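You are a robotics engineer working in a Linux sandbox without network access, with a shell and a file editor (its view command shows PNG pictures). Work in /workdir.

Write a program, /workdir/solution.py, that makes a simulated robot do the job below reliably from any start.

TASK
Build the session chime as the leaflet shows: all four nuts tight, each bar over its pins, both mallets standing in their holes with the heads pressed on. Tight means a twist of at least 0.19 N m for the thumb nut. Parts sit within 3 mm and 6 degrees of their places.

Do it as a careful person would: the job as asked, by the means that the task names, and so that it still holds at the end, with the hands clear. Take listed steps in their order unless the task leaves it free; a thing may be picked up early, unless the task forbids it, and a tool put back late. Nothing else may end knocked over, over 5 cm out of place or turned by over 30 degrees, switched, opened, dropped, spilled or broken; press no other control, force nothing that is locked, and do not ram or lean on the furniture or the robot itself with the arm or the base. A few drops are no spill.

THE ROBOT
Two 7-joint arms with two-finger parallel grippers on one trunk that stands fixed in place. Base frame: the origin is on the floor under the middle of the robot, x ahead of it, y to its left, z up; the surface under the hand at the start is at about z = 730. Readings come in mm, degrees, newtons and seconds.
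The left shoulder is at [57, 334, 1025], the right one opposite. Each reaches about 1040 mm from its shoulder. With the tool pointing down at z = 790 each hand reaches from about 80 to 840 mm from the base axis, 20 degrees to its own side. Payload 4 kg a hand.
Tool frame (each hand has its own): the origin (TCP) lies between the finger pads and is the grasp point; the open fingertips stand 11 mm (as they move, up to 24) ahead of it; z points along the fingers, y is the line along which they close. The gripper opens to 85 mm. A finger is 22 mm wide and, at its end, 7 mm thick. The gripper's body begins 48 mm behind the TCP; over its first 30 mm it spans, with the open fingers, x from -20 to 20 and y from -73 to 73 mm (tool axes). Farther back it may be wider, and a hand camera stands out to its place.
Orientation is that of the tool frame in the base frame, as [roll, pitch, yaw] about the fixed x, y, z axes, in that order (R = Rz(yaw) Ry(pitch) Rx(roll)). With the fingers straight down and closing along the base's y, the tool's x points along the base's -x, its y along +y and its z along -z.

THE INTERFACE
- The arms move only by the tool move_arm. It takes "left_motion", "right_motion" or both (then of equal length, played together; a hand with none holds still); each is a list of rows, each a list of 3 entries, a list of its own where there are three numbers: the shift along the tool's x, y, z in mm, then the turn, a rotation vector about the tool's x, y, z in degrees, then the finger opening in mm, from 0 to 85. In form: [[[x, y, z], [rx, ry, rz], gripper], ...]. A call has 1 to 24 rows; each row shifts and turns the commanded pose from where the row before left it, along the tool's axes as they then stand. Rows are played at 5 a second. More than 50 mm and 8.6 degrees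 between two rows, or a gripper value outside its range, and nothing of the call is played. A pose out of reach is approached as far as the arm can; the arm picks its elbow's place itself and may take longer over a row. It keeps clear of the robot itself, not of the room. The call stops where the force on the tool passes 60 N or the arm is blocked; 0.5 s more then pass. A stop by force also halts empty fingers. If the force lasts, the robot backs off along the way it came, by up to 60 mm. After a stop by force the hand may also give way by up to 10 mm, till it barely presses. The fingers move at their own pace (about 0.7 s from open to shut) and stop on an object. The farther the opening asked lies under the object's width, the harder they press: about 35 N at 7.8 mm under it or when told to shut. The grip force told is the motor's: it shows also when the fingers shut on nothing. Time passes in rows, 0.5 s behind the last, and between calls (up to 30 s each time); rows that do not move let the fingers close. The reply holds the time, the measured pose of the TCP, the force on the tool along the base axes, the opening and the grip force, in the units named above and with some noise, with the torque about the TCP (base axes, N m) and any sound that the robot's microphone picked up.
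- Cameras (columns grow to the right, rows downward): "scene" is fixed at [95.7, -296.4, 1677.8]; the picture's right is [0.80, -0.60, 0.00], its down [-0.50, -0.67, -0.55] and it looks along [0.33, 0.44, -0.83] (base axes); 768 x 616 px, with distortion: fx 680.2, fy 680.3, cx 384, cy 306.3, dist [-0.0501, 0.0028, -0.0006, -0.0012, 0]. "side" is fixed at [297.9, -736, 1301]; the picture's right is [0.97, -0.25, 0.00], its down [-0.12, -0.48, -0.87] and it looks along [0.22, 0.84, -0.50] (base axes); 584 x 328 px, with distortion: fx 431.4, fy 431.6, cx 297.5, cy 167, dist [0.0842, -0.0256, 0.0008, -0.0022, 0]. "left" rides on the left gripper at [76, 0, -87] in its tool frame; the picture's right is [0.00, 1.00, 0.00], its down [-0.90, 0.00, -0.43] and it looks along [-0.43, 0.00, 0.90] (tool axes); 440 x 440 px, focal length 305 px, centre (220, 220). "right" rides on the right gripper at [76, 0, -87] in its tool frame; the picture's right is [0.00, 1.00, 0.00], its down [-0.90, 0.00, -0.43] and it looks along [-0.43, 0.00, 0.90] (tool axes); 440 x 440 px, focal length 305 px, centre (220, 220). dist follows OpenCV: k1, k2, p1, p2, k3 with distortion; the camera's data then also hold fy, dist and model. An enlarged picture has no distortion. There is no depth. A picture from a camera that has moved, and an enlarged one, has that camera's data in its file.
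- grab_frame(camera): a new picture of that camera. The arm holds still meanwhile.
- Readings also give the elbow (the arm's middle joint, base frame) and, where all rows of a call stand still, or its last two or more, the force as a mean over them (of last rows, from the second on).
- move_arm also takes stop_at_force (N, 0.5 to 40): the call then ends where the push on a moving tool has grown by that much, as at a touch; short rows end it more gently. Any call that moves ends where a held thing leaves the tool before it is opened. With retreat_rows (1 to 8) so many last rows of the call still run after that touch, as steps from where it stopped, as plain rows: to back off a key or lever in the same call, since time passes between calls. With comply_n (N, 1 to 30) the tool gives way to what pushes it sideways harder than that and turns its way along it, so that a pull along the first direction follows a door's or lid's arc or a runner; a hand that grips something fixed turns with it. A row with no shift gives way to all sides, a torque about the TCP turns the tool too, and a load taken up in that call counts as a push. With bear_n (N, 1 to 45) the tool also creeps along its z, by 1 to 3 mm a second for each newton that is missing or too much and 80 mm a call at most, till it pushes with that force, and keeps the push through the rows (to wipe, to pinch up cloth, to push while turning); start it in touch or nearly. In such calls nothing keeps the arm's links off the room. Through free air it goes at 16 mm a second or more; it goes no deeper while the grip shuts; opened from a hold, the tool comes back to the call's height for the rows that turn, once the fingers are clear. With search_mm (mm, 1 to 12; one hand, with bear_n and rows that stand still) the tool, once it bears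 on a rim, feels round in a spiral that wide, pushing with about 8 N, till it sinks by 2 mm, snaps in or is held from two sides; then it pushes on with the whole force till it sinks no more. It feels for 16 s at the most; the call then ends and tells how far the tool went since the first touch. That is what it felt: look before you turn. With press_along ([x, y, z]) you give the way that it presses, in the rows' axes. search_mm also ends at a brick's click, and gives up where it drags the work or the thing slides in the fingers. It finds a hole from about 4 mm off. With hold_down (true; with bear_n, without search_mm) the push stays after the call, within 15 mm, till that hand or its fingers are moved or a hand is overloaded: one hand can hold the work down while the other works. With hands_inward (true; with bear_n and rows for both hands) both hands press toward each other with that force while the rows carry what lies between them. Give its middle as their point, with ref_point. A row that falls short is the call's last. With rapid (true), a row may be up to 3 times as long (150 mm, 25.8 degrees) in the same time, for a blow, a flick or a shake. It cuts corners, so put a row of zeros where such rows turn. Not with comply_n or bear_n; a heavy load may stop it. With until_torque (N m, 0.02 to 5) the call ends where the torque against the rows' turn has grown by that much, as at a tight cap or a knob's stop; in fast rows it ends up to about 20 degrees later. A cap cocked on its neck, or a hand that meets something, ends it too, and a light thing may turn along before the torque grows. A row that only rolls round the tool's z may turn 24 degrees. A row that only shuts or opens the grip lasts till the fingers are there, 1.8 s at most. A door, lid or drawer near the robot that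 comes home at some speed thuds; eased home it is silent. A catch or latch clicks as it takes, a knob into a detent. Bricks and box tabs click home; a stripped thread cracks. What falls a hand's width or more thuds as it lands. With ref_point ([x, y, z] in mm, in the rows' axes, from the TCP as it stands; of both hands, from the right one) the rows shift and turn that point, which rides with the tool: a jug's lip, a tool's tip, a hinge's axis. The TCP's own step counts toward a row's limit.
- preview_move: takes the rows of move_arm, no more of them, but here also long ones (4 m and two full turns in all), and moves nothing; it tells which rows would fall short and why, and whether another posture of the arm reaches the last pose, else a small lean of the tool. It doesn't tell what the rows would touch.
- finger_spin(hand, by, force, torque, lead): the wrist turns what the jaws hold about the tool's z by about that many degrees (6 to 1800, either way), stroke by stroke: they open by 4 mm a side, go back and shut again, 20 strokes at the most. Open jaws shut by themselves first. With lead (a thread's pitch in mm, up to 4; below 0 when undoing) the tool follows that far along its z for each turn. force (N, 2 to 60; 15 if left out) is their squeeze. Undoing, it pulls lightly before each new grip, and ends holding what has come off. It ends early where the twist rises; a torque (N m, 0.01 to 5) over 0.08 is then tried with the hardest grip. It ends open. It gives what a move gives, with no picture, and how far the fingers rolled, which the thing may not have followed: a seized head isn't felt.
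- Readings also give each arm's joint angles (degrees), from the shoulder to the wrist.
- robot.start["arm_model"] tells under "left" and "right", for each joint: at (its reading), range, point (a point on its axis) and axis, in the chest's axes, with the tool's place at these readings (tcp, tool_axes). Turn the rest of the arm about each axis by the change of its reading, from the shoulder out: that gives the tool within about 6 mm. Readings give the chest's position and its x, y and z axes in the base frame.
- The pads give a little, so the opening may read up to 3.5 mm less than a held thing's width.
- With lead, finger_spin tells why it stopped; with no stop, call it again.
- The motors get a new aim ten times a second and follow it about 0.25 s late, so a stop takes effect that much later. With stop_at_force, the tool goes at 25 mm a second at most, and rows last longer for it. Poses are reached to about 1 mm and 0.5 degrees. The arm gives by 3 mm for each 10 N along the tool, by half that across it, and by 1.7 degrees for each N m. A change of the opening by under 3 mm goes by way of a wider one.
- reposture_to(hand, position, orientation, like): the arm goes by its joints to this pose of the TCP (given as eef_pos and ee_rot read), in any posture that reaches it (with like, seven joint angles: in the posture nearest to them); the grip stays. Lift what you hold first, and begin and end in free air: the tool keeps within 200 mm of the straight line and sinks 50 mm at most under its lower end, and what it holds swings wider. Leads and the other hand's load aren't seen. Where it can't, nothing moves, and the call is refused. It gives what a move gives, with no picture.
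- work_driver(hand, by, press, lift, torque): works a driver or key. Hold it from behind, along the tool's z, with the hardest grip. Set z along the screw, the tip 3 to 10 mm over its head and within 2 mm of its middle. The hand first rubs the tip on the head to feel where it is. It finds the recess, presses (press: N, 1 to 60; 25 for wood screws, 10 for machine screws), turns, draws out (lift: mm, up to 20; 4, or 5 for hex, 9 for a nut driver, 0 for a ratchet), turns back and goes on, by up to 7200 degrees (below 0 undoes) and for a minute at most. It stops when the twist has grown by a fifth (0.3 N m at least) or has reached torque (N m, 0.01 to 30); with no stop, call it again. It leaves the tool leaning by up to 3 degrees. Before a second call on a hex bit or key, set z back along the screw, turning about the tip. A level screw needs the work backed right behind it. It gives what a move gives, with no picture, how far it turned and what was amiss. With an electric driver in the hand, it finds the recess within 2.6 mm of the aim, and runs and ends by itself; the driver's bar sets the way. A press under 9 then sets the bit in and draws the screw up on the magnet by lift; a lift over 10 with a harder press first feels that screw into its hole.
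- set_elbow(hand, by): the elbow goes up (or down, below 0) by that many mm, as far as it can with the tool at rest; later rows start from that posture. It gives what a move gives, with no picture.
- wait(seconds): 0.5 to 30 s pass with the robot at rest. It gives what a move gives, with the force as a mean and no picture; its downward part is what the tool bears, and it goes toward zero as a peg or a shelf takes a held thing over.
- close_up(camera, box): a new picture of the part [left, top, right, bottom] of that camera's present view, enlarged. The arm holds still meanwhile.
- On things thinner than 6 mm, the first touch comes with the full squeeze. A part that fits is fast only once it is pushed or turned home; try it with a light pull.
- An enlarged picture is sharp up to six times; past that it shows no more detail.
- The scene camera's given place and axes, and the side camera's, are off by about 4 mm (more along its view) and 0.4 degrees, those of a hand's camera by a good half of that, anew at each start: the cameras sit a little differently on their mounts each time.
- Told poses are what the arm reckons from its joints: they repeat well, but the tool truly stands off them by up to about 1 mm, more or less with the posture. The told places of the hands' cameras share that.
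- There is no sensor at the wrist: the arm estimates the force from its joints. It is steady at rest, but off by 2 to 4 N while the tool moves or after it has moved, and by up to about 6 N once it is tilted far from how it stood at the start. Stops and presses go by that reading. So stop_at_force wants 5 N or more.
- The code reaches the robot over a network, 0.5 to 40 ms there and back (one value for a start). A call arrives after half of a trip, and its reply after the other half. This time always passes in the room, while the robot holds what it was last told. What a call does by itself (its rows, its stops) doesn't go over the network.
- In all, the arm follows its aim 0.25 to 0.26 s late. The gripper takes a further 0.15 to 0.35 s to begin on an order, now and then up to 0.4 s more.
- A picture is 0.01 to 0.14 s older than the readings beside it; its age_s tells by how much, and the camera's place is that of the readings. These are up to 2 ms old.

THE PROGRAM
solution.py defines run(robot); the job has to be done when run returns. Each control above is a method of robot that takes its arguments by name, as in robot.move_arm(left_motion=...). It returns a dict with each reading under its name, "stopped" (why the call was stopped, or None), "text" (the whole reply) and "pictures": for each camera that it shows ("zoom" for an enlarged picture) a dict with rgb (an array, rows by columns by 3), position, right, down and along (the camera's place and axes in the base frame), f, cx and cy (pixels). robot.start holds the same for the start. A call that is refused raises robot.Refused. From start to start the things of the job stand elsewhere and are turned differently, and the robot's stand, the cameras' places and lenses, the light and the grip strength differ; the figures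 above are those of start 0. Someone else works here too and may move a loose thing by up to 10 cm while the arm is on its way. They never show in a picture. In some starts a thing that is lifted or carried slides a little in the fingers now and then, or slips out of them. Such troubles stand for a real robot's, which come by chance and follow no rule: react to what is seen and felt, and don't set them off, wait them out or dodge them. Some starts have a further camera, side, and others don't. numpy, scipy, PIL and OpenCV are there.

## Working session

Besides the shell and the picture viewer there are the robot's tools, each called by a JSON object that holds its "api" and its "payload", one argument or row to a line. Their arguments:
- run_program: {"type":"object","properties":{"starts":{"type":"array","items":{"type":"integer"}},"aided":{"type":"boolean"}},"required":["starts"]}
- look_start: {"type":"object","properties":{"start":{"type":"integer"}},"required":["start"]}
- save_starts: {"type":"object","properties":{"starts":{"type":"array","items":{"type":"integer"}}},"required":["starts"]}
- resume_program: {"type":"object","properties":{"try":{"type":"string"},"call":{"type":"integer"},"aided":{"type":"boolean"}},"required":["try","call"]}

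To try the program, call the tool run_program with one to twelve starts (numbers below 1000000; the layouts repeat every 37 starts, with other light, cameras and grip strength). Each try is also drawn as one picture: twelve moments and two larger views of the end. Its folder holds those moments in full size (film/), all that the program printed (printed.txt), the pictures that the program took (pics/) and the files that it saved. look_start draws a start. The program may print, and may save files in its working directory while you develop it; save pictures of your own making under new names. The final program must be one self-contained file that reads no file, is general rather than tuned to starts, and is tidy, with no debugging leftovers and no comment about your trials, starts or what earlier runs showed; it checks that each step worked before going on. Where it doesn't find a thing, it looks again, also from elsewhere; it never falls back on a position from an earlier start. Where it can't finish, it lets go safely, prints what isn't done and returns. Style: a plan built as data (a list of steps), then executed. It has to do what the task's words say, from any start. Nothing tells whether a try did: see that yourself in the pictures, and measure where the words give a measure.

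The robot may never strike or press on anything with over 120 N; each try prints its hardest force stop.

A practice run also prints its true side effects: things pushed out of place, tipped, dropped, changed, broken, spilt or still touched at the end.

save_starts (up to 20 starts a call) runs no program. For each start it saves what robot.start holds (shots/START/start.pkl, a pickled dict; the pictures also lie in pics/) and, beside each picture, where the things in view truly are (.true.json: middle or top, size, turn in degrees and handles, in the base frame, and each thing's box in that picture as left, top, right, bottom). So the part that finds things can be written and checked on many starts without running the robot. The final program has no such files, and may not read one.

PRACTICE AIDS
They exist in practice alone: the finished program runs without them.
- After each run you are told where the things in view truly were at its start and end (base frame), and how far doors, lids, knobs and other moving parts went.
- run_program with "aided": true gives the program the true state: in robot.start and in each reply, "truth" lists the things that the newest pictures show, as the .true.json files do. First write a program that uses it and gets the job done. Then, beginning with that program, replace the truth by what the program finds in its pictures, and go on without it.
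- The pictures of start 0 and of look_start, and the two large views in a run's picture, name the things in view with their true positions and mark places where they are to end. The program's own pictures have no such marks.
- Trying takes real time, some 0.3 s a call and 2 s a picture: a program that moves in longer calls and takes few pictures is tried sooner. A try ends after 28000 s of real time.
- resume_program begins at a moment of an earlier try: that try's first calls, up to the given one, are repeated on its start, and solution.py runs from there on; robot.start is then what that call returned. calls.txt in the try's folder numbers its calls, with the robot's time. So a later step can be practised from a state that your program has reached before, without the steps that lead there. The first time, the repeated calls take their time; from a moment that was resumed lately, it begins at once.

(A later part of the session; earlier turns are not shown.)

```bash
cd /workdir; cat src/e_plan.py
```

```text
# ---------------------------------------------------------------- grips

TILTS = (5, 9, 13, 17, 22, 28, 34, 40, 46, 52, 58)
TWIST_LIMIT, LIFT, LOOK_OVER, PULL, ON_ITS_SIDE = 140.0, 30.0, 60.0, 65.0, 103.0


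@functools.lru_cache(None)
def hand_solid(opening):
    """The fingertips (the first two blocks), and a little oversize the gripper, camera and wrist."""
    tip, half, knuckle = fingertip(opening), opening / 2, 67 + 0.11 * opening
    fingers = [block(xs, side * (half + vec(0, thickness)), tip - vec(*zs))
               for xs, thickness, zs in (((-11, 11), 7, (0, 9)), ((-11, 11), 14, (9, 38)), ((-16, 16), 33, (35, 56)))
               for side in (-1, 1)]
    return np.vstack(fingers + [block((-21, 21), (-knuckle, knuckle), (-90, min(tip - 54, -42))),
                                block((-42, 42), (-45, 45), (-250, -96)), block((-59, -28), (-24, 24), (-128, -82)),
                                block((40, 104), (-23, 23), (-134, -78)), block((36, 90), (-49, 49), (-180, -138)),
                                block((-54, 54), (-54, 54), (-365, -250))])


class Grip:
    """A way to take hold of a part: held is the part's pose in the tool's frame once it is gripped.

    offset: how far from its middle. shy: the share of the usual depth by which the fingertips stay back.
    """

    def __init__(self, arm, part, R, offset, shy):
        self.arm, self.part, kind, pose = arm, part, part.kind, part.pose
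        if abs(R[:, 1] @ pose[:3, 2]) > 0.7:
            kind, pose = kind.sideways, pose @ flat(0, 0, 0, 180 * (R[:, 2] @ pose[:3, 1] > 0)) @ kind.long_edge
        jaws = R[:, 1] @ pose[:3, :3]
        turn = wrap(heading(jaws) - 90, 180)
        self.kind, self.skew, self.roll = kind, 0.0 if kind.round else abs(turn), math.degrees(math.asin(abs(jaws[2])))
        spare = 18 if kind.round and not shy else 9 if self.skew < 1 else 16
        self.opening = round((kind.grip + 14 * math.sin(math.radians(self.skew))) / math.cos(math.radians(self.skew)) + spare)
        # Closing turns a part that lies askew till it is flat against the pads.
        grasped = pose @ flat(offset, 0, 0, turn)
        tip, asides = fingertip(kind.grip), vec(0, -3, 3, -6, 6, -8, 8, -10, 10, -12, 12)
        places = (apply(grasped, (0, 0, -kind.waist)) + ((1 - shy) * (kind.depth - kind.waist) - tip) * R[:, 2]
                  + np.outer(asides, R[:, 0]))
        lowest = places[:, 2] + (block_corners(hand_solid(kind.grip)[:2]) @ R[2]).min()
        places += np.outer(np.maximum(part.floor + 1.2 - lowest, 0) / R[2, 2], R[:, 2])
        flanks = (apply(grasped, kind.flanks) - places[:, None]) @ R
        covered = (np.abs(flanks[..., 0]) < 11) & (flanks[..., 2] < tip + 0.01)
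        bites = covered.reshape(len(places), 2, -1).mean(2).min(1) * kind.band
        best = np.argmax(np.minimum(bites, 8) - 0.15 * np.abs(asides))
        self.bite, self.tool = bites[best], frame(places[best], R)
        self.held = inv(self.tool) @ grasped @ frame((-offset, 0, 0))
        self.relative = inv(part.pose) @ self.tool

    def cost(self):
        """What speaks against the grip, apart from its tilt and its surroundings."""
        lifted, looking = shifted(self.tool, LIFT * UP), backed(self.tool, self.kind.depth + LOOK_OVER)
        least = 3.6 if self.kind in BARS and self.part.on_table else 2.8
        if self.bite < least or self.skew > 25 or not within_range(self.arm, self.tool, lifted, looking):
            return np.inf
        return 1.5 * self.roll + 0.4 * self.skew + 3 * max(0, 5 - self.bite) + posture_cost(self.arm, self.tool)


def posture_cost(arm, tool):
    """What speaks against a pose: that the arm is near a limit, or that it has had a setback at one like it."""
    posture = arm.posture(tool)
    likeness = sum(math.exp(-(np.linalg.norm(off[:3, 3]) / 100) ** 2 - (3 - np.trace(off[:3, :3])) / 0.12)
                   for off in (inv(tool) @ setback for setback in arm.setbacks))
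    return (0.12 * max(0, abs(posture.twist) - 45) + 0.25 * max(0, posture.stretch - ARM_SPAN + 25)
            + 0.2 * max(0, abs(posture.elbow[1]) - ELBOW_ROOM + 60) + 0.03 * max(0, -arm.side * tool[1, 3])
            + 0.5 * max(0, posture.bend - MOST_BENT + 10) + 0.2 * max(0, 40 - posture.leeway) + 30 * likeness)


def within_range(arm, *tools):
    return all(arm.reaches(tool) for tool in tools) and abs(arm.twist(tools[0])) < TWIST_LIMIT


def handy(arm, spot):
    """Whether the arm can take a thing from anywhere near the spot with its fingers straight down."""
    azimuth = arm.azimuth(spot)
    return all(arm.reaches(frame((*(spot + out * direction(azimuth))[:2], TABLE + height), tool_rotation(azimuth)))
               for out in (-25, 25) for height in (20, 100))


def approaches(arm, part, slot):
    """The tool's rotations and offsets along the part that are worth trying, each with a first cost.

    slot: the heading of the box's slot, into which a small part may have fallen.
    """
    kind, azimuth = part.kind, arm.azimuth(part.middle)
    line = part.pose[:3, 2 if kind.round else 0]
    ways = [azimuth + aside for aside in range(0, 360, 20)]
    if abs(line[2]) < 0.97:
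        ways += [heading(line), heading(-line)]
    level_jaws = [tool_rotation(toward, lean(toward, tilt)) for toward in ways for tilt in TILTS]
    rotations = []
    for z in [-UP] + [R[:, 2] for R in level_jaws]:
        y = unit(np.cross(z, unit(line * (0, 0, 1)) if abs(line[2]) > 0.997 else line))
        rotations += [np.column_stack([np.cross(y, z) * side, y * side, z]) for side in (-1, 1) if y.any()]
    if abs(line[2]) > 0.997:
        rotations += [tool_rotation(yaw) for yaw in (*(azimuth + np.arange(-135, 136, 15)), slot - 90, slot + 90)]
        rotations += [R @ rot((0, 0, turn)) for R in level_jaws if kind.round for turn in range(-160, 180, 20) if turn]
    if kind in BARS and part.on_table:
        rotations += [R @ rot((0, 0, skew)) for R in rotations for skew in (-22, -11, 11, 22)]
        rotations += [R for R in level_jaws if abs(R[:, 1] @ line) < 0.43]
    offsets = (0,) if kind.round else (0, -35, 35, -70, 70) if kind is RAIL else (0, -12, 12, -26, 26)
    if kind in BARS and part.strayed:
        offsets += tuple(kind.length * vec(-0.3, 0.3, -0.41, 0.41))
    shies, options = (0, 0.5, 0.8) if part.strayed else (0,), []
    for R in rotations:
        upright = abs(R[:, 1] @ part.pose[:3, 2])
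        sideways = not kind.round and upright > 0.93
        if (sideways or upright < (0.5 if part.strayed and not kind.round else 0.36)) and arm.reaches(frame(part.middle, R), -25 - offsets[-1]):
            places = PIN_PITCH * vec(-0.5, 0.5, -1.5, 1.5) if sideways and kind is RAIL else offsets
            options += [(0.5 * angle_between(R[:, 2], -UP) + abs(offset) * (0.15 if kind is RAIL else 0.3) + 15 * shy, R, offset, shy)
                        for offset in places for shy in shies]
    return options


def pullings(arm, part):
    """Ways to pull a part over the table with the shut fingertips: each is a cost, whether they hook it,
    and the tool's first and last pose.

    Fingertips that press on top of the part shift it. Hooked behind one end of a bar, they turn it toward the arm.
    """
    kind, azimuth, hand = part.kind, arm.azimuth(part.middle), hand_solid(0)
    across = abs(part.pose[:3, 0] @ direction(azimuth + 90))
    spots = [(0, False)] + [(share * kind.length, False) for share in (-0.41, -0.17, 0.17, 0.41) if not kind.round]
    spots += [(share * kind.length, True) for share in (-0.3, 0.3) if kind in BARS and across > 0.4]
    far = np.clip((np.linalg.norm((np.abs(part.middle) - np.abs(arm.shoulder))[:2]) - 650) / 150, 0.1, 1) if part.strayed else 1
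    veers = (0, -40, 40, -80, 80, -120, 120, 180) if part.strayed else (0, -40, 40)
    for (offset, hooked), aside, tilt in itertools.product(spots, (0, -10, 10, -20, 20, -30, 30, -45, 45, -70, 70), (0, *TILTS)):
        toward, spot = azimuth + aside, part.middle + offset * part.pose[:3, 0]
        point = vec(*spot[:2], TABLE + 1.5 if hooked else part.heights.max())
        while hooked and gap(posed(touching(point, toward, tilt), hand), part.solid) < 5:
            point = point + 3 * direction(toward)
        first = touching(point, toward, tilt)
        if within_range(arm, first, shifted(first, LIFT * UP)) and gap(posed(first, hand), part.solid[1:]) > 1:
            for pull in [-PULL * direction(toward + veer) for veer in ([0] if hooked else veers)]:
                last = touching(point + pull, toward, 0.85 * tilt)
                gain = far * (spot + pull - part.middle) @ direction(azimuth)
                if within_range(arm, last, shifted(last, LIFT * UP)):
                    yield 0.3 * tilt + 0.2 * abs(aside) + gain - 60 * hooked * across, hooked, first, last


def touching(point, toward, tilt):
    """The tool's pose that sets the lowest edge of the shut fingertips on the point."""
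    R = tool_rotation(toward, lean(toward, tilt))
    return frame(point - lowest_tip(R), R)


def lowest_tip(R):
    """The lowest point of the shut fingers, from the TCP."""
    tips = block_corners(posed(frame(R=R), hand_solid(0)[:2])).reshape(-1, 3)
    return tips[tips[:, 2] < tips[:, 2].min() + 0.5].mean(0)


def layings(kind, held):
    """Ways to put the held part on the table, at the origin: the tilt that it is left with, and the tool's pose.

    The best comes first. A long part on its side is held level. The part is then turned toward upright,
    if that is enough to right it or to lay it on its side.
    """
    level = tool_rotation(0)
    line = level @ held[:3, 2 if kind.round else 0]
    lying = kind is not kind.base or kind is STICK and abs(line[2]) < 0.7
    level = rot(swing(line, line * (1, 1, 0)) * lying) @ level
    up = level @ held[:3, :3] @ kind.up
    aims = [(up, 180)] if lying and kind is STICK else [(UP, kind.rights), (UP, ON_ITS_SIDE * kind.round), (-UP, 181)]
    for way, most in aims:
        turn, ways = swing(up, way), []
        for angle in [*np.arange(min(np.linalg.norm(turn), 70), 0, -3), 0]:
            tool = frame(R=rot(angle * unit(turn)) @ level)
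            part = Part(kind, tool @ held)
            hand = block_corners(posed(tool, hand_solid(kind.release)))[..., 2].min(1)
            floor = min(part.heights.min(), hand[:2].min())
            clear = part.heights.min() - floor < 5 and hand[2:].min() - floor > 3 and hand[4:].min() - floor > 8
            if clear and part.tilt < most:
                ways.append((part.tilt, shifted(tool, vec(*-part.middle[:2], TABLE - floor))))
        if ways:
            return ways[:9:2]
    return []


def room(tool, opening, obstacles, standoffs=(0, 25, 60)):
    """The hand's least distance from the obstacles on its way in along its axis."""
    hand = hand_solid(opening)
    return min(min(gap(posed(backed(tool, standoff), hand), obstacles, 10) for standoff in standoffs),
               gap(posed(tool, hand[4:]), TABLE_TOP, 10))


def cheapest(options, extra_cost):
    """The option with the least cost, and that cost. The extra part of it is worked out only as far as it can matter."""
    best, least = None, np.inf
    for cost, option in sorted(options, key=lambda pair: pair[0]):
        if cost >= least:
            break
        total = cost + extra_cost(option, least - cost)
        if total < least:
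            best, least = option, total
    return best, least


def crowding(distance, least=0.3):
    return np.inf if distance < least else 1.5 * max(0, 8 - distance)


def placing(arm, kind, held, goal, rise, obstacles):
    """The best of the part's equivalent poses at the goal for this hold, and its cost."""
    options = []
    for turn in range(0, 360, 15 if kind.round else 180):
        pose = goal @ flat(0, 0, 0, turn)
        tool = pose @ inv(held)
        if within_range(arm, tool, shifted(tool, rise * UP), backed(tool, kind.depth + LOOK_OVER)):
            options.append((posture_cost(arm, tool) + 0.01 * abs(arm.twist(tool)), pose))
    return cheapest(options, lambda pose, _: 0.5 * crowding(room(pose @ inv(held), kind.grip + 5, obstacles), -1))


def aimed(arm, point, distance, yaw, tilt):
    """The tool's pose that shows the point a little above the middle of the hand camera's picture."""
    R = tool_rotation(yaw, tilt)
    camera = frame(R=R) @ arm.told_mount
    return frame(point - distance * camera[:3, :3] @ unit(vec(0, -0.17, 1)) - camera[:3, 3], R)


def raised(arm, tool, height):
    """The pose at that height, shifted and leant as far as the arm's range asks."""
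    tool = frame((*tool[:2, 3], max(height, tool[2, 3])), tool[:3, :3])
    for _ in range(60):
        posture, azimuth = arm.posture(tool), arm.azimuth(apply(tool, (0, 0, -WRIST_TO_TCP)))
        if posture.bend > MOST_BENT:
            tool = frame(tool[:3, 3], rot(lean(azimuth, 2)) @ tool[:3, :3])
        elif posture.stretch > ARM_SPAN or posture.cramped():
            tool = shifted(tool, (-5 if posture.stretch > ARM_SPAN else 5) * direction(azimuth))
        elif posture.leeway < 0:
            tool = shifted(tool, 5 * direction(45 * arm.side))
        else:
            break
    return tool


def safe_way(arm, goal, leaving, solid, obstacles):
    """Goals that lead up, across and down to the goal, as low as clears the obstacles; and by how much.

    The hand has the first of the two shapes on the way up, and the second from there on.
    """
    start, best = arm.aim, (None, -np.inf)
    clearance = lambda poses, shape, enough: min(gap(posed(pose, shape), obstacles, enough) for pose in poses)
    for rise in (0, 15, 30, 50, 75, 105, 140, 180, 230):
        height = max(start[2, 3], goal[2, 3]) + rise
        up, over = raised(arm, start, height), raised(arm, goal, height)
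        ends = min(clearance(arm.path(start, up, 20), leaving, 6), clearance(arm.path(over, goal, 20), solid, 6))
        middle = vec(470, np.clip((up[1, 3] + over[1, 3]) / 2, -250, 250), height)
        for turning in ([], [frame(middle, tool_rotation(yaw_and_tilt(end[:3, :3])[0])) for end in (up, over)]):
            goals = [up] + turning + [over]
            across = [up] + [pose for a, b in zip(goals, goals[1:]) for pose in arm.path(a, b, 20)]
            if not all(arm.posture(pose).passable() for pose in across[1:]):
                continue
            margin = min(clearance(across, solid, 16), 16 + 4 * min(ends - 2, 0))
            if margin >= 16:
                return goals + [goal], margin
            if margin > best[1] + 1:
                best = goals + [goal], margin
    return best
```

```bash
cd /workdir; sed -n 1,370p src/f_job.py
```

```text
# ---------------------------------------------------------------- the plan

# seat: the part's pose in the box's frame. entry: how far above it the part meets its pins or hole.
# hover: the height from which the hand camera sees both the part and its place.
Step = namedtuple("Step", "title kind seat entry hover")


def make_plan(box):
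    """The leaflet's steps in their order."""
    def between(a, b, height):
        return flat(*(vec(*a) + b) / 2, height, heading(vec(*b) - a))

    def from_the_left(points):
        return sorted(points, key=lambda point: -apply(box, (*point, 0))[1])

    rails = [between(*STUDS[i:i + 2], RAIL_HEIGHT) for i in (0, 2)]
    pins = [[apply(rail, (PIN_PITCH * i, 0, 0))[:2] for rail in rails] for i in range(-3, 4)]
    holes, stick_top = from_the_left(MALLET_HOLES), STICK_LENGTH - HOLE_DEPTH
    return ([Step(f"rail {i + 1}", RAIL, seat, STUD_HEIGHT, 28) for i, seat in enumerate(rails)]
            + [Step(f"thumb nut {i + 1}", NUT, flat(*stud, RAIL_HEIGHT + NUT_HEIGHT), STUD_HEIGHT - RAIL_HEIGHT, 33)
               for i, stud in enumerate(from_the_left(STUDS))]
            + [Step(bar.name, bar, between(*pair, RAIL_HEIGHT + FELT + BAR_HEIGHT), PIN_HEIGHT - FELT, 26)
               for bar, pair in zip(BARS, pins)]
            + [Step(f"mallet stick {i + 1}", STICK, flat(*hole, stick_top), HOLE_DEPTH, 44)
               for i, hole in enumerate(holes)]
            + [Step(f"mallet head {i + 1}", HEAD, flat(*hole, stick_top - TENON + HEAD_HEIGHT), TENON, 42)
               for i, hole in enumerate(holes)])


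# ---------------------------------------------------------------- the bench: what is where, and getting about

LANES = {"left": (380, 120), "right": (-360, -110)}


class Bench:
    def __init__(self, robot):
        self.arms = [Arm(robot, name) for name in ("left", "right")]
        self.views = [View(robot.start["pictures"][arm.name], arm) for arm in self.arms]
        for view in self.views:
            view.arm.table_tone = table_tone(view)
        self.box = None
        self.loose, self.fitted = [], {}
        self.leaflet = self.fixtures = self.clutter = NOTHING
        self.bare = None
        self.load = None

    def things(self):
        fitted = [Part(kind, self.box.pose @ pose) for kind, pose in self.fitted.values()]
        return [self.box] + fitted + self.loose if self.box else []

    def solids(self, without=None):
        return np.vstack([self.leaflet, self.fixtures] + [thing.solid for thing in self.things() if thing is not without])

    def known(self):
        return Things(self.solids(), np.vstack([NOTHING] + [thing.solid for thing in self.things()[1:]]))

    def other(self, arm):
        return self.arms[arm is self.arms[0]]

    def obstacles(self, arm, without=None):
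        return np.vstack([self.solids(without), self.clutter, WALLS, posed(self.other(arm).rest, hand_solid(85))])

    def park(self, arm):
        if not arm.resting():
            self.move(arm, arm.ready)
            arm.go(arm.rest)

    def travel(self, arm, goal, opening=None):
        """Takes the hand to the goal, with the other one out of the way."""
        self.park(self.other(arm))
        if arm.resting():
            arm.go(arm.ready)
        self.move(arm, goal, opening)

    def move(self, arm, goal, opening=None):
        load = self.load if self.load and self.load.arm is arm else None
        carried, step = (posed(load.held, load.kind.solid), 30) if load else (NOTHING, ROW_SHIFT)
        widest = max(arm.width, opening or 0)
        shapes = [np.vstack([hand_solid(round(width)), carried]) for width in (arm.width, widest)]
        goals, margin = safe_way(arm, goal, *shapes, np.vstack([self.obstacles(arm), TABLE_TOP]))
        trace_way(goals, margin)
        if margin < 0:
            arm.setbacks.append(goal)
            raise NoWay("there is no free way for the hand")
        arm.raise_elbow()
        if widest > arm.width + 5 and arm.position[2] < TABLE + 200:
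            arm.go(goals.pop(0))
        arm.go(*goals, opening=opening, step=step)
        arm.raise_elbow()

    def viewpoint(self, arm, point, distance, twist=0.0):
        """A pose in reach and in the clear from which to see the point, or None."""
        azimuth = arm.azimuth(point)
        for tilt, more in itertools.product((0, 10, -10, 20, -20, 30, 40, 50), (0, 60)):
            tool = aimed(arm, point, distance + more, azimuth + twist, lean(azimuth, tilt))
            if arm.reaches(tool, 8) and gap(posed(tool, hand_solid(85)), self.obstacles(arm)) > 25:
                return tool
        return None

    def look_round(self, arm, point, distance, twists, points=None, opening=85):
        """Pictures of the point from several sides, enlarged round the points if any are given."""
        views = []
        for twist in twists:
            tool = self.viewpoint(arm, point, distance, twist)
            with contextlib.suppress(NoWay):
                if tool is not None:
                    self.travel(arm, tool, None if self.load else opening)
                    views.append(arm.look(points))
                    dump(views[-1], "round")
        return views

    def nearest_arm(self, point):
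        return min(self.arms, key=lambda arm: np.linalg.norm((point - arm.shoulder)[:2]))

    # Looking round

    def scan(self, shift=0.0):
        """Pictures of the whole table from high above it."""
        views = []
        for arm in self.arms:
            outer, inner = LANES[arm.name]
            for x, y, z, tilt in ((460, outer, 1120, 4), (620, outer, 1100, 32), (620, inner, 1100, 32),
                                  (460, inner, 1120, 4)):
                self.travel(arm, frame((x + shift / 2, y - shift * arm.side, z), tool_rotation(0, lean(0, tilt))), 85)
                views.append(arm.look())
                dump(views[-1], "survey")
        return views

    def box_views(self, arm, twists):
        return [view for end, turns in ((-150, twists), (150, twists[::-1]))
                for view in self.look_round(arm, apply(self.box.pose, (end, 0, 0)), 290, turns,
                                            apply(self.box.pose, corners((end - 45, end + 45), (-62, 62), (0,))), PAD_OPENING)]

    def calibrate(self, arm):
        """Corrects the arm's camera by the box; returns the box's pose as that arm sees it."""
        views = self.box_views(arm, (-80, 80))
        pads = arm.look(apply(arm.pose, corners((11,), (-28, 28), (-15, 21))), 4)
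        dump(pads, "fing")
        guesses = [self.box.pose @ flat(0, 0, 0, flip) for flip in (0, 180)]
        fits = [[fit([view], box_edges, guess, (10, 10, 0, 0, 0, 0), 1.5, (8, 8, 4, 0.3, 0.3, 1.5)) for view in views]
                for guess in guesses]
        flip = np.argmax([sum(share for _, share in way) for way in fits])
        good = [(view, pose) for view, (pose, share) in zip(views, fits[flip]) if share > 0.6]
        log("calibration", arm.name, [[round(float(fit[1]), 2) for fit in way] for way in fits])
        if len(good) < 2:
            raise Trouble("the box is not where it was seen")
        return fit_mount(arm, pads, good, guesses[flip])

    def survey(self, shift=0.0):
        """Finds the box, calibrates both hands on it and takes stock of the parts."""
        self.views += self.scan(shift)
        pose, share = find_box(self.views)
        if share < 0.25:
            raise Trouble("the box was not found")
        self.box = Part(BOX, pose)
        self.take_stock()
        seen = {}
        for arm in self.arms[::-1]:
            seen[arm] = self.box.pose = self.calibrate(arm)
        along = sum(pose[:3, 0] for pose in seen.values())
        self.box.pose = flat(*np.mean([pose[:2, 3] for pose in seen.values()], 0), TABLE + BOX_HEIGHT, heading(along))
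        for arm, pose in seen.items():
            arm.correct(pose[:3, 3] - self.box.pose[:3, 3])
            log("box", arm.name, show(pose), "bias", arm.bias.round(2))
        self.take_stock()
        if len(self.loose) < sum(KIT.values()):
            self.views += self.scan(shift + 70)
            self.take_stock()

    def take_stock(self):
        self.loose, chart = find_parts(self.views, WORK_AREA, KIT, self.box.solid)
        self.leaflet, self.fixtures = find_leaflet(self.views, chart), supports(self.loose)
        self.clutter, self.bare = find_clutter(self.views, chart, self.solids())
        log("stock", len(self.loose), [(p.kind.name[:4], *p.pose[:3, 3].round().astype(int).tolist(), round(float(p.merit), 2)) for p in self.loose])
        dump_state(self)

    def search(self, kind, point):
        """Looks for a part that is not where it was: round the point first, then all over the table."""
        point = vec(*point[:2], TABLE)
        views = self.look_round(self.nearest_arm(point), point, 400, (-100, 0, 100))
        part, share = self.examine(views, (point[0] - 260, point[0] + 260, point[1] - 260, point[1] + 260), kind, point)
        if share < kind.sure + 0.12:
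            part, share = max((part, share), self.examine(views + self.scan(), WORK_AREA, kind, point), key=lambda fit: fit[1])
        if share < kind.sure:
            raise Trouble(f"a {kind.name} was not found")
        self.loose.append(part)

    def suspects(self, views, area, kind, point):
        """What the pictures show that may be the lost part, the likeliest first."""
        alike = [thing.solid for thing in self.things() if thing.kind is kind or {thing.kind, kind} == {NUT, HEAD}]
        ignored = np.vstack([self.leaflet[:1], self.fixtures if kind is RAIL else NOTHING] + alike)
        things, places = self.known(), glimpses(views, area, kind, ignored)
        fits = [locate(near, kind, place, things) for place in places[:8] if (near := views_of(views, place[:3, 3], 3))]
        if kind is STICK:
            # A standing stick hardly shows from above, so it is tried all round the point as well.
            places += [frame(point + shift) for shift in corners(*[range(-108, 109, 18)] * 2, (0,))]
        fits += standing(views, kind, places, things) if kind.round else []
        chosen = []
        for part, share in sorted(fits, key=lambda fit: np.linalg.norm(fit[0].middle - point) / 2000 - fit[1]):
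            if share > 0.2: log("suspect %.2f" % share, part.middle.round(), "tilt %.0f" % angle_between(part.pose[:3, 2], UP))
            if share > 0.5 * kind.sure and all(np.linalg.norm(part.middle - other.middle) > 15 for other in chosen):
                chosen.append(part)
        return chosen

    def examine(self, views, area, kind, point):
        """Takes a close look at the suspects; returns the best of them and the share of its edges found."""
        size, best = 14 + np.linalg.norm(kind.corners[0] * (1, 1, 0.75)), (None, 0)
        for suspect in self.suspects(views, area, kind, point)[:3] if views else []:
            spot = apply(suspect.pose, (0, 0, -kind.height * (0.75 if kind is STICK else 0.5)))
            near = self.look_round(self.nearest_arm(spot), spot, 200 + size / 2, (-110, 0, 110),
                                   spot + size * corners((-0.8, 0.8), (-0.8, 0.8), (0,)))
            if len(near) < 2:
                continue
            place = flat(*spot, heading(suspect.pose[:, 2 if kind.round else 0]))
            dump_locate(near, kind, place, self.solids())
            part, share = max(trace_part(near, kind, suspect.pose, self.known()), locate(near, kind, place, self.known()),
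                              key=lambda fit: fit[1])
            log("LOCATE", kind.name, "%.2f" % share, show(part.pose), "middle", part.middle.round(1), "tilt %.0f" % angle_between(part.pose[:3, 2], UP))
            if kind in BARS:
                part.pose = face_up(near, part)
            best = max(best, (part, share), key=lambda fit: fit[1])
            if share > kind.sure + 0.12:
                break
        return best

    # The box

    def chime_edges(self):
        """The model of the box with the parts that are fitted to it."""
        parts = [Part(BOX, np.eye(4))] + [Part(kind, pose) for kind, pose in self.fitted.values()]

        @functools.lru_cache(None)
        def edges(*eye):
            rows = []
            for part in parts:
                own = turned(part.kind.edges, part.pose)(vec(*eye))
                others = np.vstack([NOTHING] + [other.solid for other in parts[1:] if other is not part])
                if part.kind in (BOX, RAIL):
                    rows.append(own[~shaded(own[:, :3], vec(*eye), others)])
            return np.vstack(rows)
        return lambda eye: edges(*np.round(eye / 5) * 5)

    def box_in(self, view, hidden):
        """The box's pose as this close picture shows it."""
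        pose, share = fit([view], self.chime_edges(), self.box.pose, (3, 3, 0, 0, 0, 0), 1.0,
                          (1.0, 1.0, 0.25, 0, 0, 0.15), hidden)
        log("box check %.2f" % share, show(inv(self.box.pose) @ pose))
        if share < BOX.sure:
            raise BoxMoved("the box is not where it was")
        return pose

    def find_box_again(self, arm):
        views = self.look_round(arm, self.box.pose[:3, 3], 330, (-60, 60))
        model = self.chime_edges()
        hidden = np.vstack([NOTHING] + [posed(view.tool @ self.load.held, self.load.kind.solid) for view in views if self.load])
        guesses = [sweep(views, model, self.box.pose @ flat(x, y, 0, yaw), (36, 36, 0, 0, 0, 4), 4, hidden)
                   for x, y, yaw in corners((0, -70, 70), (0, -70, 70), (0, -9, 9, -18, 18))]
        pose, share = max((refine(views, model, guess, (5, 5, 0.25, 0, 0, 3), 5, hidden) for guess in guesses),
                          key=lambda fit: fit[1])
        log("BOX AGAIN %.2f" % share, show(inv(self.box.pose) @ pose))
        if share > 0.4:
            self.box.pose = flat(*pose[:2, 3], TABLE + BOX_HEIGHT, heading(pose[:, 0]))


# ---------------------------------------------------------------- the work

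class Load:
    """A part in a hand, with its pose in the tool's frame and the pose from which it was taken."""

    def __init__(self, arm, kind, held, origin):
        self.arm, self.kind, self.held, self.origin = arm, kind, held, origin

    @property
    def pose(self):
        return self.arm.pose @ self.held

    def doubtful(self):
        """Whether it may be the wrong way up: the two ends of a head on its side look much alike."""
        return self.kind is HEAD and self.origin[2, 2] < 0.7

    def in_hand(self):
        return self.kind.grip - 5 < self.arm.width < self.kind.grip + 7


NUT_TORQUE, LEAST_TORQUE, NUT_PITCH, NUT_TURN = 0.27, 0.23, 1.0, 2150.0
TRIES = 12
# Where a part does not go in at once, it is tried a little beside: along, across and turned.
PROBES = [(0, 0, 0), (0, 0, 0), (1.6, 0, 0), (-1.6, 0, 0), (0, 1.6, 0), (0, -1.6, 0), (0, 0, 0.6), (0, 0, -0.6)]


class Builder(Bench):
    def __init__(self, robot):
        super().__init__(robot)
        self.missing = []

    def get_ready(self):
        """Surveys the table, from other places if need be; False if that does not succeed."""
        for shift in (0, 70, -60):
            try:
                for arm in self.arms:
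                    if not shift:
                        arm.reposture(arm.ready)
                    arm.unwind()
                self.survey(shift)
                return True
            except Trouble as trouble:
                note(f"survey: {trouble}")
        return False

    def withdraw(self):
        """Puts back what is still held and takes both hands out of the way."""
        for action in [self.put_back] + [functools.partial(self.park, arm) for arm in self.arms]:
            for _ in range(3):
                try:
                    action()
                    break
                except Trouble as trouble:
                    note(f"withdrawing: {trouble}")
                    with contextlib.suppress(Trouble):
                        self.back_off()

    def back_off(self):
        """Draws a hand that stands among the things back along its axis, by feel."""
        for arm in self.arms:
            if arm.position[2] < TABLE + 260:
                arm.feel(-40 * arm.aim[:3, 2], step=4)

    def carry_out(self, step):
        """Works at the step till its part is seen in its place; False if that does not come about."""
        trouble = None
        for _ in range(TRIES):
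            try:
                if trouble:
                    trouble, last = None, trouble
                    self.recover(step, last)
                if step.title not in self.fitted:
                    if not self.load:
                        self.fetch(step)
                    if self.goal_for(self.load, step)[0] is None:
                        self.set_down(step)
                        continue
                    self.place(step)
                self.inspect(step)
                return True
            except Trouble as new:
                note(f"{step.title}: {new}")
                trouble = new
        return False

    def recover(self, step, trouble):
        load = self.load
        if load and not load.in_hand():
            self.missing.append((load.kind.base, load.pose[:3, 3]))
            self.load = None
        if isinstance(trouble, NoWay):
            self.back_off()
        for arm in self.arms:
            arm.unwind()
        if isinstance(trouble, BoxMoved):
            self.find_box_again(load.arm)
        elif self.load and load.kind is not STICK:
            self.set_down(step)

    def fetch(self, step):
        self.restock(step.kind)
        grip = self.choose_grip(step)
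        if grip is None:
            self.pull_nearer(step.kind)
```

```bash
cd /workdir; sed -n 371,730p src/f_job.py; cat src/dev.py
```

```text
            raise Trouble(f"the {step.kind.name} had to be pulled into reach")
        self.pick_up(grip)

    def restock(self, kind):
        """Looks for the parts that were lost, and for one of this kind if none is known."""
        if not self.missing and all(part.kind is not kind for part in self.loose):
            self.missing.append((kind, self.box.pose[:3, 3]))
        while self.missing:
            self.search(*self.missing.pop())

    # Choosing

    def goal_for(self, load, step):
        """The pose in which the load can be put on its seat as it is held, or None; and the cost."""
        centred = np.hypot(*load.held[:2, 3]) < 1.8 and angle_between(load.held[:3, 2], -UP) < 3
        if load.kind is not step.kind or load.doubtful() or step.kind is NUT and not centred:
            return None, np.inf
        return placing(load.arm, step.kind, load.held, self.box.pose @ step.seat, step.hover, self.obstacles(load.arm))

    def detour(self, grip, crowded):
        """The cost of putting the part down again: righted, nearer to upright, or merely where it is easier to get at."""
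        kind, ways = grip.kind, layings(grip.kind, grip.held)
        if not ways:
            return np.inf
        tilt = ways[0][0]
        if kind is STICK:
            return 150 if tilt > 45 else np.inf
        if tilt < kind.rights or tilt < ON_ITS_SIDE < grip.part.tilt - 15:
            return 45 + tilt
        return 200 if crowded or tilt > 150 else np.inf

    def choose_grip(self, step):
        goal = apply(self.box.pose, step.seat[:3, 3])
        parts = [part for part in self.loose if part.kind is step.kind]
        options = [(cost + 0.02 * np.linalg.norm(part.middle - goal) - 100 * part.strayed, (arm, part, *way))
                   for part in parts for arm in self.arms for cost, *way in approaches(arm, part, heading(self.box.pose[:, 0]))]
        obstacles = functools.lru_cache(None)(self.obstacles)
        crowded = [part for part in parts if part.strayed and gap(part.solid, self.solids(part), 60) < 50]

        def extra_cost(option, bound):
            grip = Grip(*option)
            cost = grip.cost()
            if cost < bound:
                cost += crowding(room(grip.tool, grip.opening, obstacles(grip.arm, grip.part)))
            if cost < bound:
                load = Load(grip.arm, grip.kind, grip.held, grip.tool @ grip.held)
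                cost += min(self.goal_for(load, step)[1], self.detour(grip, grip.part in crowded))
            return cost

        option, cost = cheapest(options, extra_cost)
        if option is None:
            return None
        grip = Grip(*option)
        log("GRIP", step.title, grip.arm.name, show(grip.part.pose), "cost %.0f tilt %.0f roll %.0f skew %.0f bite %.1f off %.0f shy %.1f of %d left %.0f" % (cost, angle_between(grip.tool[:3, 2], -UP), grip.roll, grip.skew, grip.bite, option[3], option[4], len(options), [*layings(grip.kind, grip.held), [-1]][0][0]))
        return grip

    # Picking up

    def sight(self, arm, part, reach):
        """Measures a loose part from close by."""
        view = arm.look(apply(part.pose, part.kind.corners), reach + 5)
        dump(view, "sight", (part.kind.name, part.pose))
        pose, share = match([view], part, reach, 1.0, self.solids(part))
        log("sight %.2f" % share, show(inv(part.pose) @ pose))
        if share < part.kind.sure * (0.7 if part.strayed else 1):
            raise Trouble(f"the {part.kind.name} is not where it was")
        part.pose = pose

    def pull_nearer(self, kind):
        """Drags a part that cannot be gripped where it lies a little way."""
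        options = [(cost, (arm, part, *way)) for part in self.loose if part.kind is kind and (part.strayed or part.on_table)
                   for arm in self.arms for cost, *way in pullings(arm, part)]

        def extra_cost(option, _):
            arm, part, _, first, last = option
            obstacles, pull = self.obstacles(arm, part), (last - first)[:3, 3] * (1, 1, 0)
            poses = [shifted(first, LIFT * UP), first, *arm.path(first, last, 25), shifted(last, LIFT * UP)]
            *on_the_way, spare = [gap(posed(shifted(part.pose, share * pull + 3 * UP), kind.solid), obstacles, 70)
                                  for share in (0.3, 0.6, 1)]
            return (crowding(min(room(pose, 0, obstacles, (0,)) for pose in poses), 2)
                    + crowding(min(spare, min(on_the_way) + 8), 2) + 0.7 * (70 - spare))

        option, _ = cheapest(options, extra_cost)
        if option is None:
            raise Trouble(f"no {kind.name} can be reached")
        arm, part, hooked, first, last = option
        log("PULL", kind.name, arm.name, show(part.pose), "tilt %.0f" % angle_between(first[:3, 2], -UP), first[:3, 3].round(), last[:3, 3].round())
        self.travel(arm, shifted(first, LIFT * UP), 0)
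        self.loose.remove(part)
        self.missing.append((kind, part.middle + (last - first)[:3, 3] / 2))
        arm.settle(shifted(first, 6 * UP), [(0, 0, 20)], 1.5)
        touched = arm.feel((first[2, 3] - arm.position[2] - (0 if hooked else 11)) * UP, step=1.5)
        # A hook has to come down freely behind the part, pressing fingertips have to meet its top.
        if touched != hooked:
            pressed = (arm.position[2] - first[2, 3] - 1.5) * touched * UP
            arm.play([shifted(pose, pressed) for pose in [first, first, *arm.path(first, last, 4), last]], stop_at_force=30)
        arm.go(shifted(arm.aim, LIFT * UP), step=10)

    def pick_up(self, grip):
        arm, part, kind = grip.arm, grip.part, grip.kind
        self.travel(arm, backed(grip.tool, kind.depth + LOOK_OVER), grip.opening)
        try:
            self.grasp(grip)
        except Trouble:
            self.load = None
            self.missing.append((part.kind, part.middle))
            arm.setbacks.append(grip.tool)
            arm.grip(grip.opening)
            arm.go(backed(arm.aim, kind.depth + 14))
            raise
        finally:
            self.loose.remove(part)
        arm.go(shifted(arm.aim, (LIFT - 12) * UP), step=12)
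        self.measure_load(roll=grip.roll, slide=6 + 0.3 * grip.skew)

    def grasp(self, grip):
        """Closes in on the part under the hand camera's eye, grips it and lifts it free."""
        arm, part, kind = grip.arm, grip.part, grip.kind
        self.sight(arm, part, 8)
        standoff = kind.depth + 14
        arm.go(backed(part.pose @ grip.relative, standoff), step=20)
        self.sight(arm, part, 3)
        tool = part.pose @ grip.relative
        arm.settle(backed(tool, standoff), [(0, 0, 20)], 0.45 if kind is NUT else 0.9)
        arm.close_in(tool)
        self.sight(arm, part, 2)
        origin = part.pose @ grip.relative @ grip.held
        self.load = Load(arm, kind, inv(arm.pose) @ origin, origin)
        arm.grip(0)
        if not self.load.in_hand():
            raise Trouble("the fingers did not close on the part")
        if arm.feel(12 * UP, 20, step=4):
            raise Trouble("the part did not come up")

    def measure_load(self, also=(), roll=0.0, slide=5.0):
        """Finds how the part lies in the hand now; the picture also shows the given points."""
        load = self.load
        if not load.in_hand():
            raise Trouble("the part slipped out")
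        view = load.arm.look(np.vstack([apply(load.pose, load.kind.corners), *also]), 12)
        dump(view, "held", (load.kind.name, load.held))
        # The part can slide and swivel between the pads, so it is fitted in the frame of their middle.
        pads = view.tool @ frame((0, 0, fingertip(load.kind.grip) - load.kind.band / 2))
        attitude = inv(pads) @ view.tool @ load.held
        model = turned(load.kind.edges, attitude)
        for spans, step, loose in (((slide, 0, 3, roll, 4, 1.4), 1.0, (0.5 + slide / 10, 0.5, 0.6, 0.6 + roll, 0.7, 0.6)),
                                   ((24, 0, 12, 0, 24, 8), 2.5, (8, 0.7, 5, 1.5 + roll, 8, 3))):
            pose, share = fit([view], model, pads, spans, step, loose)
            log("held %.2f" % share, show(inv(pads) @ pose), "H", show(inv(view.tool) @ pose @ attitude)[0])
            if share > load.kind.sure:
                load.held = inv(view.tool) @ pose @ attitude
                return view
        raise Trouble("cannot tell how the part lies in the hand")

    # Putting down

    def let_go(self):
        arm, kind = self.load.arm, self.load.kind
        self.load = None
        arm.grip(kind.release)
        if kind is not kind.base:
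            # The upper finger tips the part over as the hand draws off level.
            arm.go(shifted(arm.aim, -18 * unit(arm.aim[:3, 2] * (1, 1, 0))), step=3)
        arm.go(backed(arm.aim, kind.depth + 8), step=8)
        arm.go(backed(arm.aim, LOOK_OVER - 8), opening=45)

    def put_back(self):
        load = self.load
        if load and load.in_hand():
            over = shifted(load.origin @ inv(load.held), LIFT * UP)
            self.travel(load.arm, over)
            load.arm.settle(over, apply(load.held, load.kind.mouths))
            load.arm.feel(-(LIFT + 4) * UP, 6)
            self.let_go()

    def set_down(self, step):
        """Puts the load on a bare spot from which it can be taken to its seat with a better grip."""
        load, kind = self.load, self.load.kind
        arm, obstacles = load.arm, self.obstacles(load.arm)
        above = lambda point, height, yaw=0: frame(point + height * UP, tool_rotation(yaw))
        goal = apply(self.box.pose, step.seat[:3, 3])
        upright = inv(frame((0, 0, fingertip(kind.grip) - kind.depth), tool_rotation(0)))
        takers = [other for other in self.arms
                  if placing(other, kind, upright, self.box.pose @ step.seat, step.hover, obstacles)[0] is not None]
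        takers = takers or [self.nearest_arm(goal)]
        spots = self.bare[(np.round(self.bare[:, :2] / CELL) % 12 == 0).all(1)] * (1, 1, 0)
        spots = spots[(spots[:, 0] > 310) & (np.abs(spots[:, 1]) < 400)]
        costs = [np.linalg.norm((spot - arm.position)[:2]) + 0.3 * np.linalg.norm((spot - goal)[:2])
                 + 400 * (np.linalg.norm((spot - load.origin[:3, 3])[:2]) < 60)
                 + 600 * all(not handy(other, spot) for other in takers) for spot in spots]
        turns = [(50 * rank + abs(turn), flat(0, 0, 0, yaw_and_tilt(arm.pose[:3, :3])[0] + turn) @ laid)
                 for rank, (_, laid) in enumerate(layings(kind, load.held)) for turn in range(-180, 180, 20)]
        options = [(cost + more, shifted(laid, spot)) for cost, spot in zip(costs, spots) for more, laid in turns]

        def extra_cost(tool, bound):
            if not within_range(arm, tool, shifted(tool, LIFT * UP), backed(tool, kind.depth + LOOK_OVER)):
                return np.inf
            part = Part(kind, tool @ load.held)
            spare = gap(part.solid, obstacles, 70)
            if spare < 14 or apply(part.pose, kind.corners)[:, 0].min() < 260 or room(tool, kind.release, obstacles) < 4:
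                return np.inf
            regrips = [gap(posed(above(part.middle, 20, heading(part.pose[:, 0]) + turn), hand_solid(45)), obstacles, 12)
                       for turn in (0, 180)]
            cost = 4 * posture_cost(arm, tool) + 15 * max(0, (32 if part.tilt < 17 else 60) - spare) + 15 * (24 - sum(regrips))
            if kind is STICK or kind in BARS and part.tilt > 150:
                # It will be taken by one end, with the hand leaning away from its shoulder.
                ends = [part.pose[:3, 2]] if kind is STICK else [part.pose[:3, 0], -part.pose[:3, 0]]
                cost += 2 * max(0, 600 - part.middle[0]) + 600 * min(1 + end @ direction(other.azimuth(part.middle))
                                                                     for end in ends for other in takers)
            return cost

        tool, _ = cheapest(options, extra_cost)
        if tool is None:
            raise Trouble("no free spot on the table")
        log("SET DOWN", show(tool @ load.held), "left %.0f" % Part(kind, tool @ load.held).tilt, "tool %.0f" % angle_between(tool[:3, 2], -UP))
        self.travel(arm, shifted(tool, 22 * UP))
        arm.feel(-26 * UP, 6)
        if not load.in_hand():
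            raise Trouble("the part slipped out")
        part = Part(kind, load.pose)
        if part.tilt < 17 and not load.doubtful():
            self.loose.append(Part(kind.base, flat(*part.middle[:2], TABLE + kind.base.height, heading(load.pose[:, 0]))))
        else:
            self.missing.append((kind.base, part.middle))
        self.let_go()

    def seat_now(self, step, view):
        """The seat's pose as this picture shows it."""
        hidden = posed(self.load.pose, step.kind.solid)
        if step.kind is not HEAD:
            return self.box_in(view, hidden) @ step.seat
        foot = self.box.pose @ step.seat @ frame((0, 0, TENON - HEAD_HEIGHT - STICK_LENGTH + HOLE_DEPTH))
        standing = frame((0, 0, STICK_LENGTH - HOLE_DEPTH))
        pose, share = fit([view], turned(stick_edges, standing), foot, (2, 2, 0, 2, 2, 0), 0.8, (1, 1, 0.25, 1.2, 1.2, 0),
                          np.vstack([hidden, self.box.solid]))
        log("stick %.2f" % share, show(inv(foot) @ pose), "top", show(inv(foot @ standing) @ pose @ standing)[0])
        if share < STICK.sure:
            raise BoxMoved("the stick is not where it was")
        return frame(apply(pose @ standing, (0, 0, -TENON)) + HEAD_HEIGHT * UP, self.box.pose[:3, :3])

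    def place(self, step):
        load, kind = self.load, step.kind
        arm = load.arm
        goal = self.goal_for(load, step)[0]
        turn = inv(self.box.pose @ step.seat) @ goal
        self.travel(arm, shifted(goal @ inv(load.held), step.hover * UP))
        for along, across, yaw in PROBES[:6 if kind.round else None]:
            place = apply(goal, corners((-20, 20), (-20, 20), (-kind.height - (45 if kind is HEAD else 0),)))
            view = self.measure_load([place])
            goal = self.seat_now(step, view) @ turn
            if self.goal_for(load, step)[0] is None:
                raise Trouble("the part has slid too far in the fingers")
            tool = goal @ flat(along, across, 0, yaw) @ inv(load.held)
            arm.settle(shifted(tool, (step.entry + 3) * UP), apply(load.held, kind.mouths))
            if self.insert(step, tool):
                break
            arm.go(shifted(arm.aim, (tool[2, 3] + step.hover - arm.aim[2, 3]) * UP), step=8)
        else:
            raise Trouble("the part does not go onto its seat")
        if kind is NUT:
            self.tighten(arm)
        home = kind is not HEAD or self.press(arm, 14) or self.press(arm, 18)
        self.fitted[step.title] = kind, inv(self.box.pose) @ goal
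        self.let_go()
        if not home:
            self.press_on_top(arm, goal)

    def insert(self, step, tool):
        """Lowers the part till it rests; True if it went in."""
        arm, kind = self.load.arm, step.kind
        rest = {NUT: step.entry - 2, HEAD: step.entry - 6}.get(kind, 0.0)
        arm.sounds = ""
        arm.feel((tool[2, 3] + rest - 5 - arm.aim[2, 3]) * UP, step=1.2 if kind in (NUT, HEAD) else 2.0)
        if not self.load.in_hand():
            raise Trouble("the part slipped out")
        left = arm.position[2] - tool[2, 3] - rest
        log("INSERT left %.1f" % left, (arm.position - tool[:3, 3])[:2].round(2))
        return left < (1.5 if kind is NUT else 3.0)

    def press(self, arm, force, depth=8.0):
        """Pushes a head down its stick; True if it has snapped on. The arm itself gives way as well."""
        distance = depth + 0.7 * force
        arm.feel(-distance * UP, force, step=distance / 20)
        log("PRESS", force, arm.sounds)
        return "snap" in arm.sounds

    def press_on_top(self, arm, head):
        """Pushes the head home with the tips of the shut fingers."""
        R = arm.aim[:3, :3]
        arm.go(frame(head[:3, 3] + 14 * UP - lowest_tip(R), R), opening=0, step=10)
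        self.press(arm, 28, 16)
        arm.go(backed(arm.aim, LOOK_OVER), opening=45)

    def tighten(self, arm):
        """Runs the nut down till the twist shows it tight; one that binds early is taken off again."""
        turned, stops = 0.0, 0
        for squeeze, torque in [(20, NUT_TORQUE)] * 2 + [(60, NUT_TORQUE)] * 2 + [(60, LEAST_TORQUE)] * 3:
            arm.call("finger_spin", by=900, force=squeeze, torque=torque, lead=NUT_PITCH)
            turned, stops = turned + abs(arm.reply["fingers rolled"]), stops + bool(arm.stopped)
            log("SPIN", turned, arm.stopped)
            if arm.stopped and turned > 0.85 * NUT_TURN:
                return
            if stops == 3:
                break
        if stops < 3:
            note("The twist did not rise as the nut was turned.")
            return
        for _ in range(3):
            arm.call("finger_spin", by=-900, force=30, lead=-NUT_PITCH)
            if self.load.in_hand():
                break
        arm.grip(0)
        arm.feel(12 * UP, 6)
        raise Trouble("the nut binds on its stud")

    # Checking

    def seated(self, title, views):
        """Whether the pictures show the step's part in its place."""
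        kind, seat = self.fitted[title]
        goal = self.box.pose @ seat
        pose, share = fit(views, kind.edges, goal, (3, 3, 3 if kind.round else 0, 0, 0, 0), 1.0,
                          (2, 2, 2, 1.5, 1.5, 0 if kind.round else 1), self.solids())
        off = (inv(goal) @ pose)[:3, 3]
        log("PLACED", title, len(views), "%.2f" % share, show(inv(goal) @ pose))
        return share > kind.sure and np.hypot(*off[:2]) < (4 if kind is HEAD else 3) and off[2] < (6 if kind is STICK else 3)

    def inspect(self, step):
        """Checks that the part sits in its place, from more sides if the first look leaves a doubt."""
        goal = self.box.pose @ step.seat
        points = apply(goal, step.kind.corners)
        arm = min(self.arms, key=lambda arm: np.linalg.norm(arm.position - goal[:3, 3]))
        view = arm.look(points, 10)
        dump(view, "placed", (step.kind.name, goal))
        if self.seated(step.title, [view]):
            return
        if not self.seated(step.title, self.look_round(arm, goal[:3, 3], 190, (-90, 0, 90), points)):
            del self.fitted[step.title]
            self.missing.append((step.kind, goal[:3, 3]))
            raise Trouble("the part does not sit in its place")


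def run(robot):
    robot = Counted(robot)
    builder = Builder(robot)
    if builder.get_ready():
        undone = list(itertools.dropwhile(builder.carry_out, make_plan(builder.box.pose)))
        note("Not done: " + ", ".join(step.title for step in undone) if undone else "The chime is built.")
    else:
        note("Not done: the whole chime, as its box was not found.")
    builder.withdraw()
    finish(builder)


import pickle, time as _time
_LOG=open('log.txt','w'); _T0=_time.time(); _N=[0]; _EL=[0,0]
def log(*a):
    print(*a,file=_LOG,flush=True)
def note(*a):
    log('NOTE',*a); print(f'#{_N[0]}',' '.join(map(str,a))[:90])
def show(T): return np.round(T[:3,3],1).tolist(),np.round(rotvec(T[:3,:3]),1).tolist()
def trace_way(goals,margin): log('  way',*((len(goals),'z %.0f margin %.0f'%(goals[0][2,3],margin)) if goals else ['NONE']))
def extra(t): return [l for l in t.split('\n') if not l.startswith(('time_s','left_','right_','chest','right joints','left joints'))]
def trace(arm,what):
    y,t=yaw_and_tilt(arm.pose[:3,:3]); _EL[0]=max(_EL[0],arm.elbow[1]); _EL[1]=min(_EL[1],arm.elbow[1])
    heard=extra(arm.text) if not arm.stopped else [l for l in arm.text.split('\n') if l.startswith('heard')]
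    log(f'  #{_N[0]} {arm.name[0]}',np.round(arm.position,1).tolist(),'yaw %.1f tilt %.1f'%(y,np.linalg.norm(t)),'F',arm.force.tolist(),'w',arm.width,'el',np.round(arm.elbow).astype(int).tolist(),'j',np.round(arm.joints).astype(int).tolist(),'tw %.0f'%arm.twist(arm.pose),what or '',(arm.stopped or '')[:90],*heard)
class Counted:
    def __init__(s,r):
        s._r=r; s.start=r.start; s.Refused=r.Refused
        if 'truth' in r.start: pickle.dump(r.start['truth'],open('truth.pkl','wb'))
    def __getattr__(s,n):
        f=getattr(s._r,n)
        def g(**k):
            _N[0]+=1
            r=f(**k); s.last=r
            return r
        return g
def dump(view,tag,extra=None):
    pickle.dump(dict(pic=view.picture,tool=view.tool,width=view.opening,hand=view.arm.name,mount=view.arm.told_mount,err=view.arm.mount_error,extra=extra),open(f'v{_N[0]:04d}_{tag}.pkl','wb'))
def finish(b):
    print('fitted',len(b.fitted),'real %.0f s'%(_time.time()-_T0),'cpu %.0f'%_time.process_time(),'elbows %.0f %.0f'%tuple(_EL),'rss',__import__('resource').getrusage(0).ru_maxrss//1000)
def dump_state(b):
    pickle.dump(dict(box=b.box.pose,loose=[(p.kind.name,p.pose) for p in b.loose],fixtures=np.vstack([b.leaflet,b.fixtures]),clutter=b.clutter,bare=b.bare[::7].astype('f4')),open('state.pkl','wb'))
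def dump_locate(views,kind,place,hidden):
    pickle.dump(dict(n=len(views),kind=kind.name,place=place,hidden=hidden),open(f'l{_N[0]:04d}.pkl','wb'))
```

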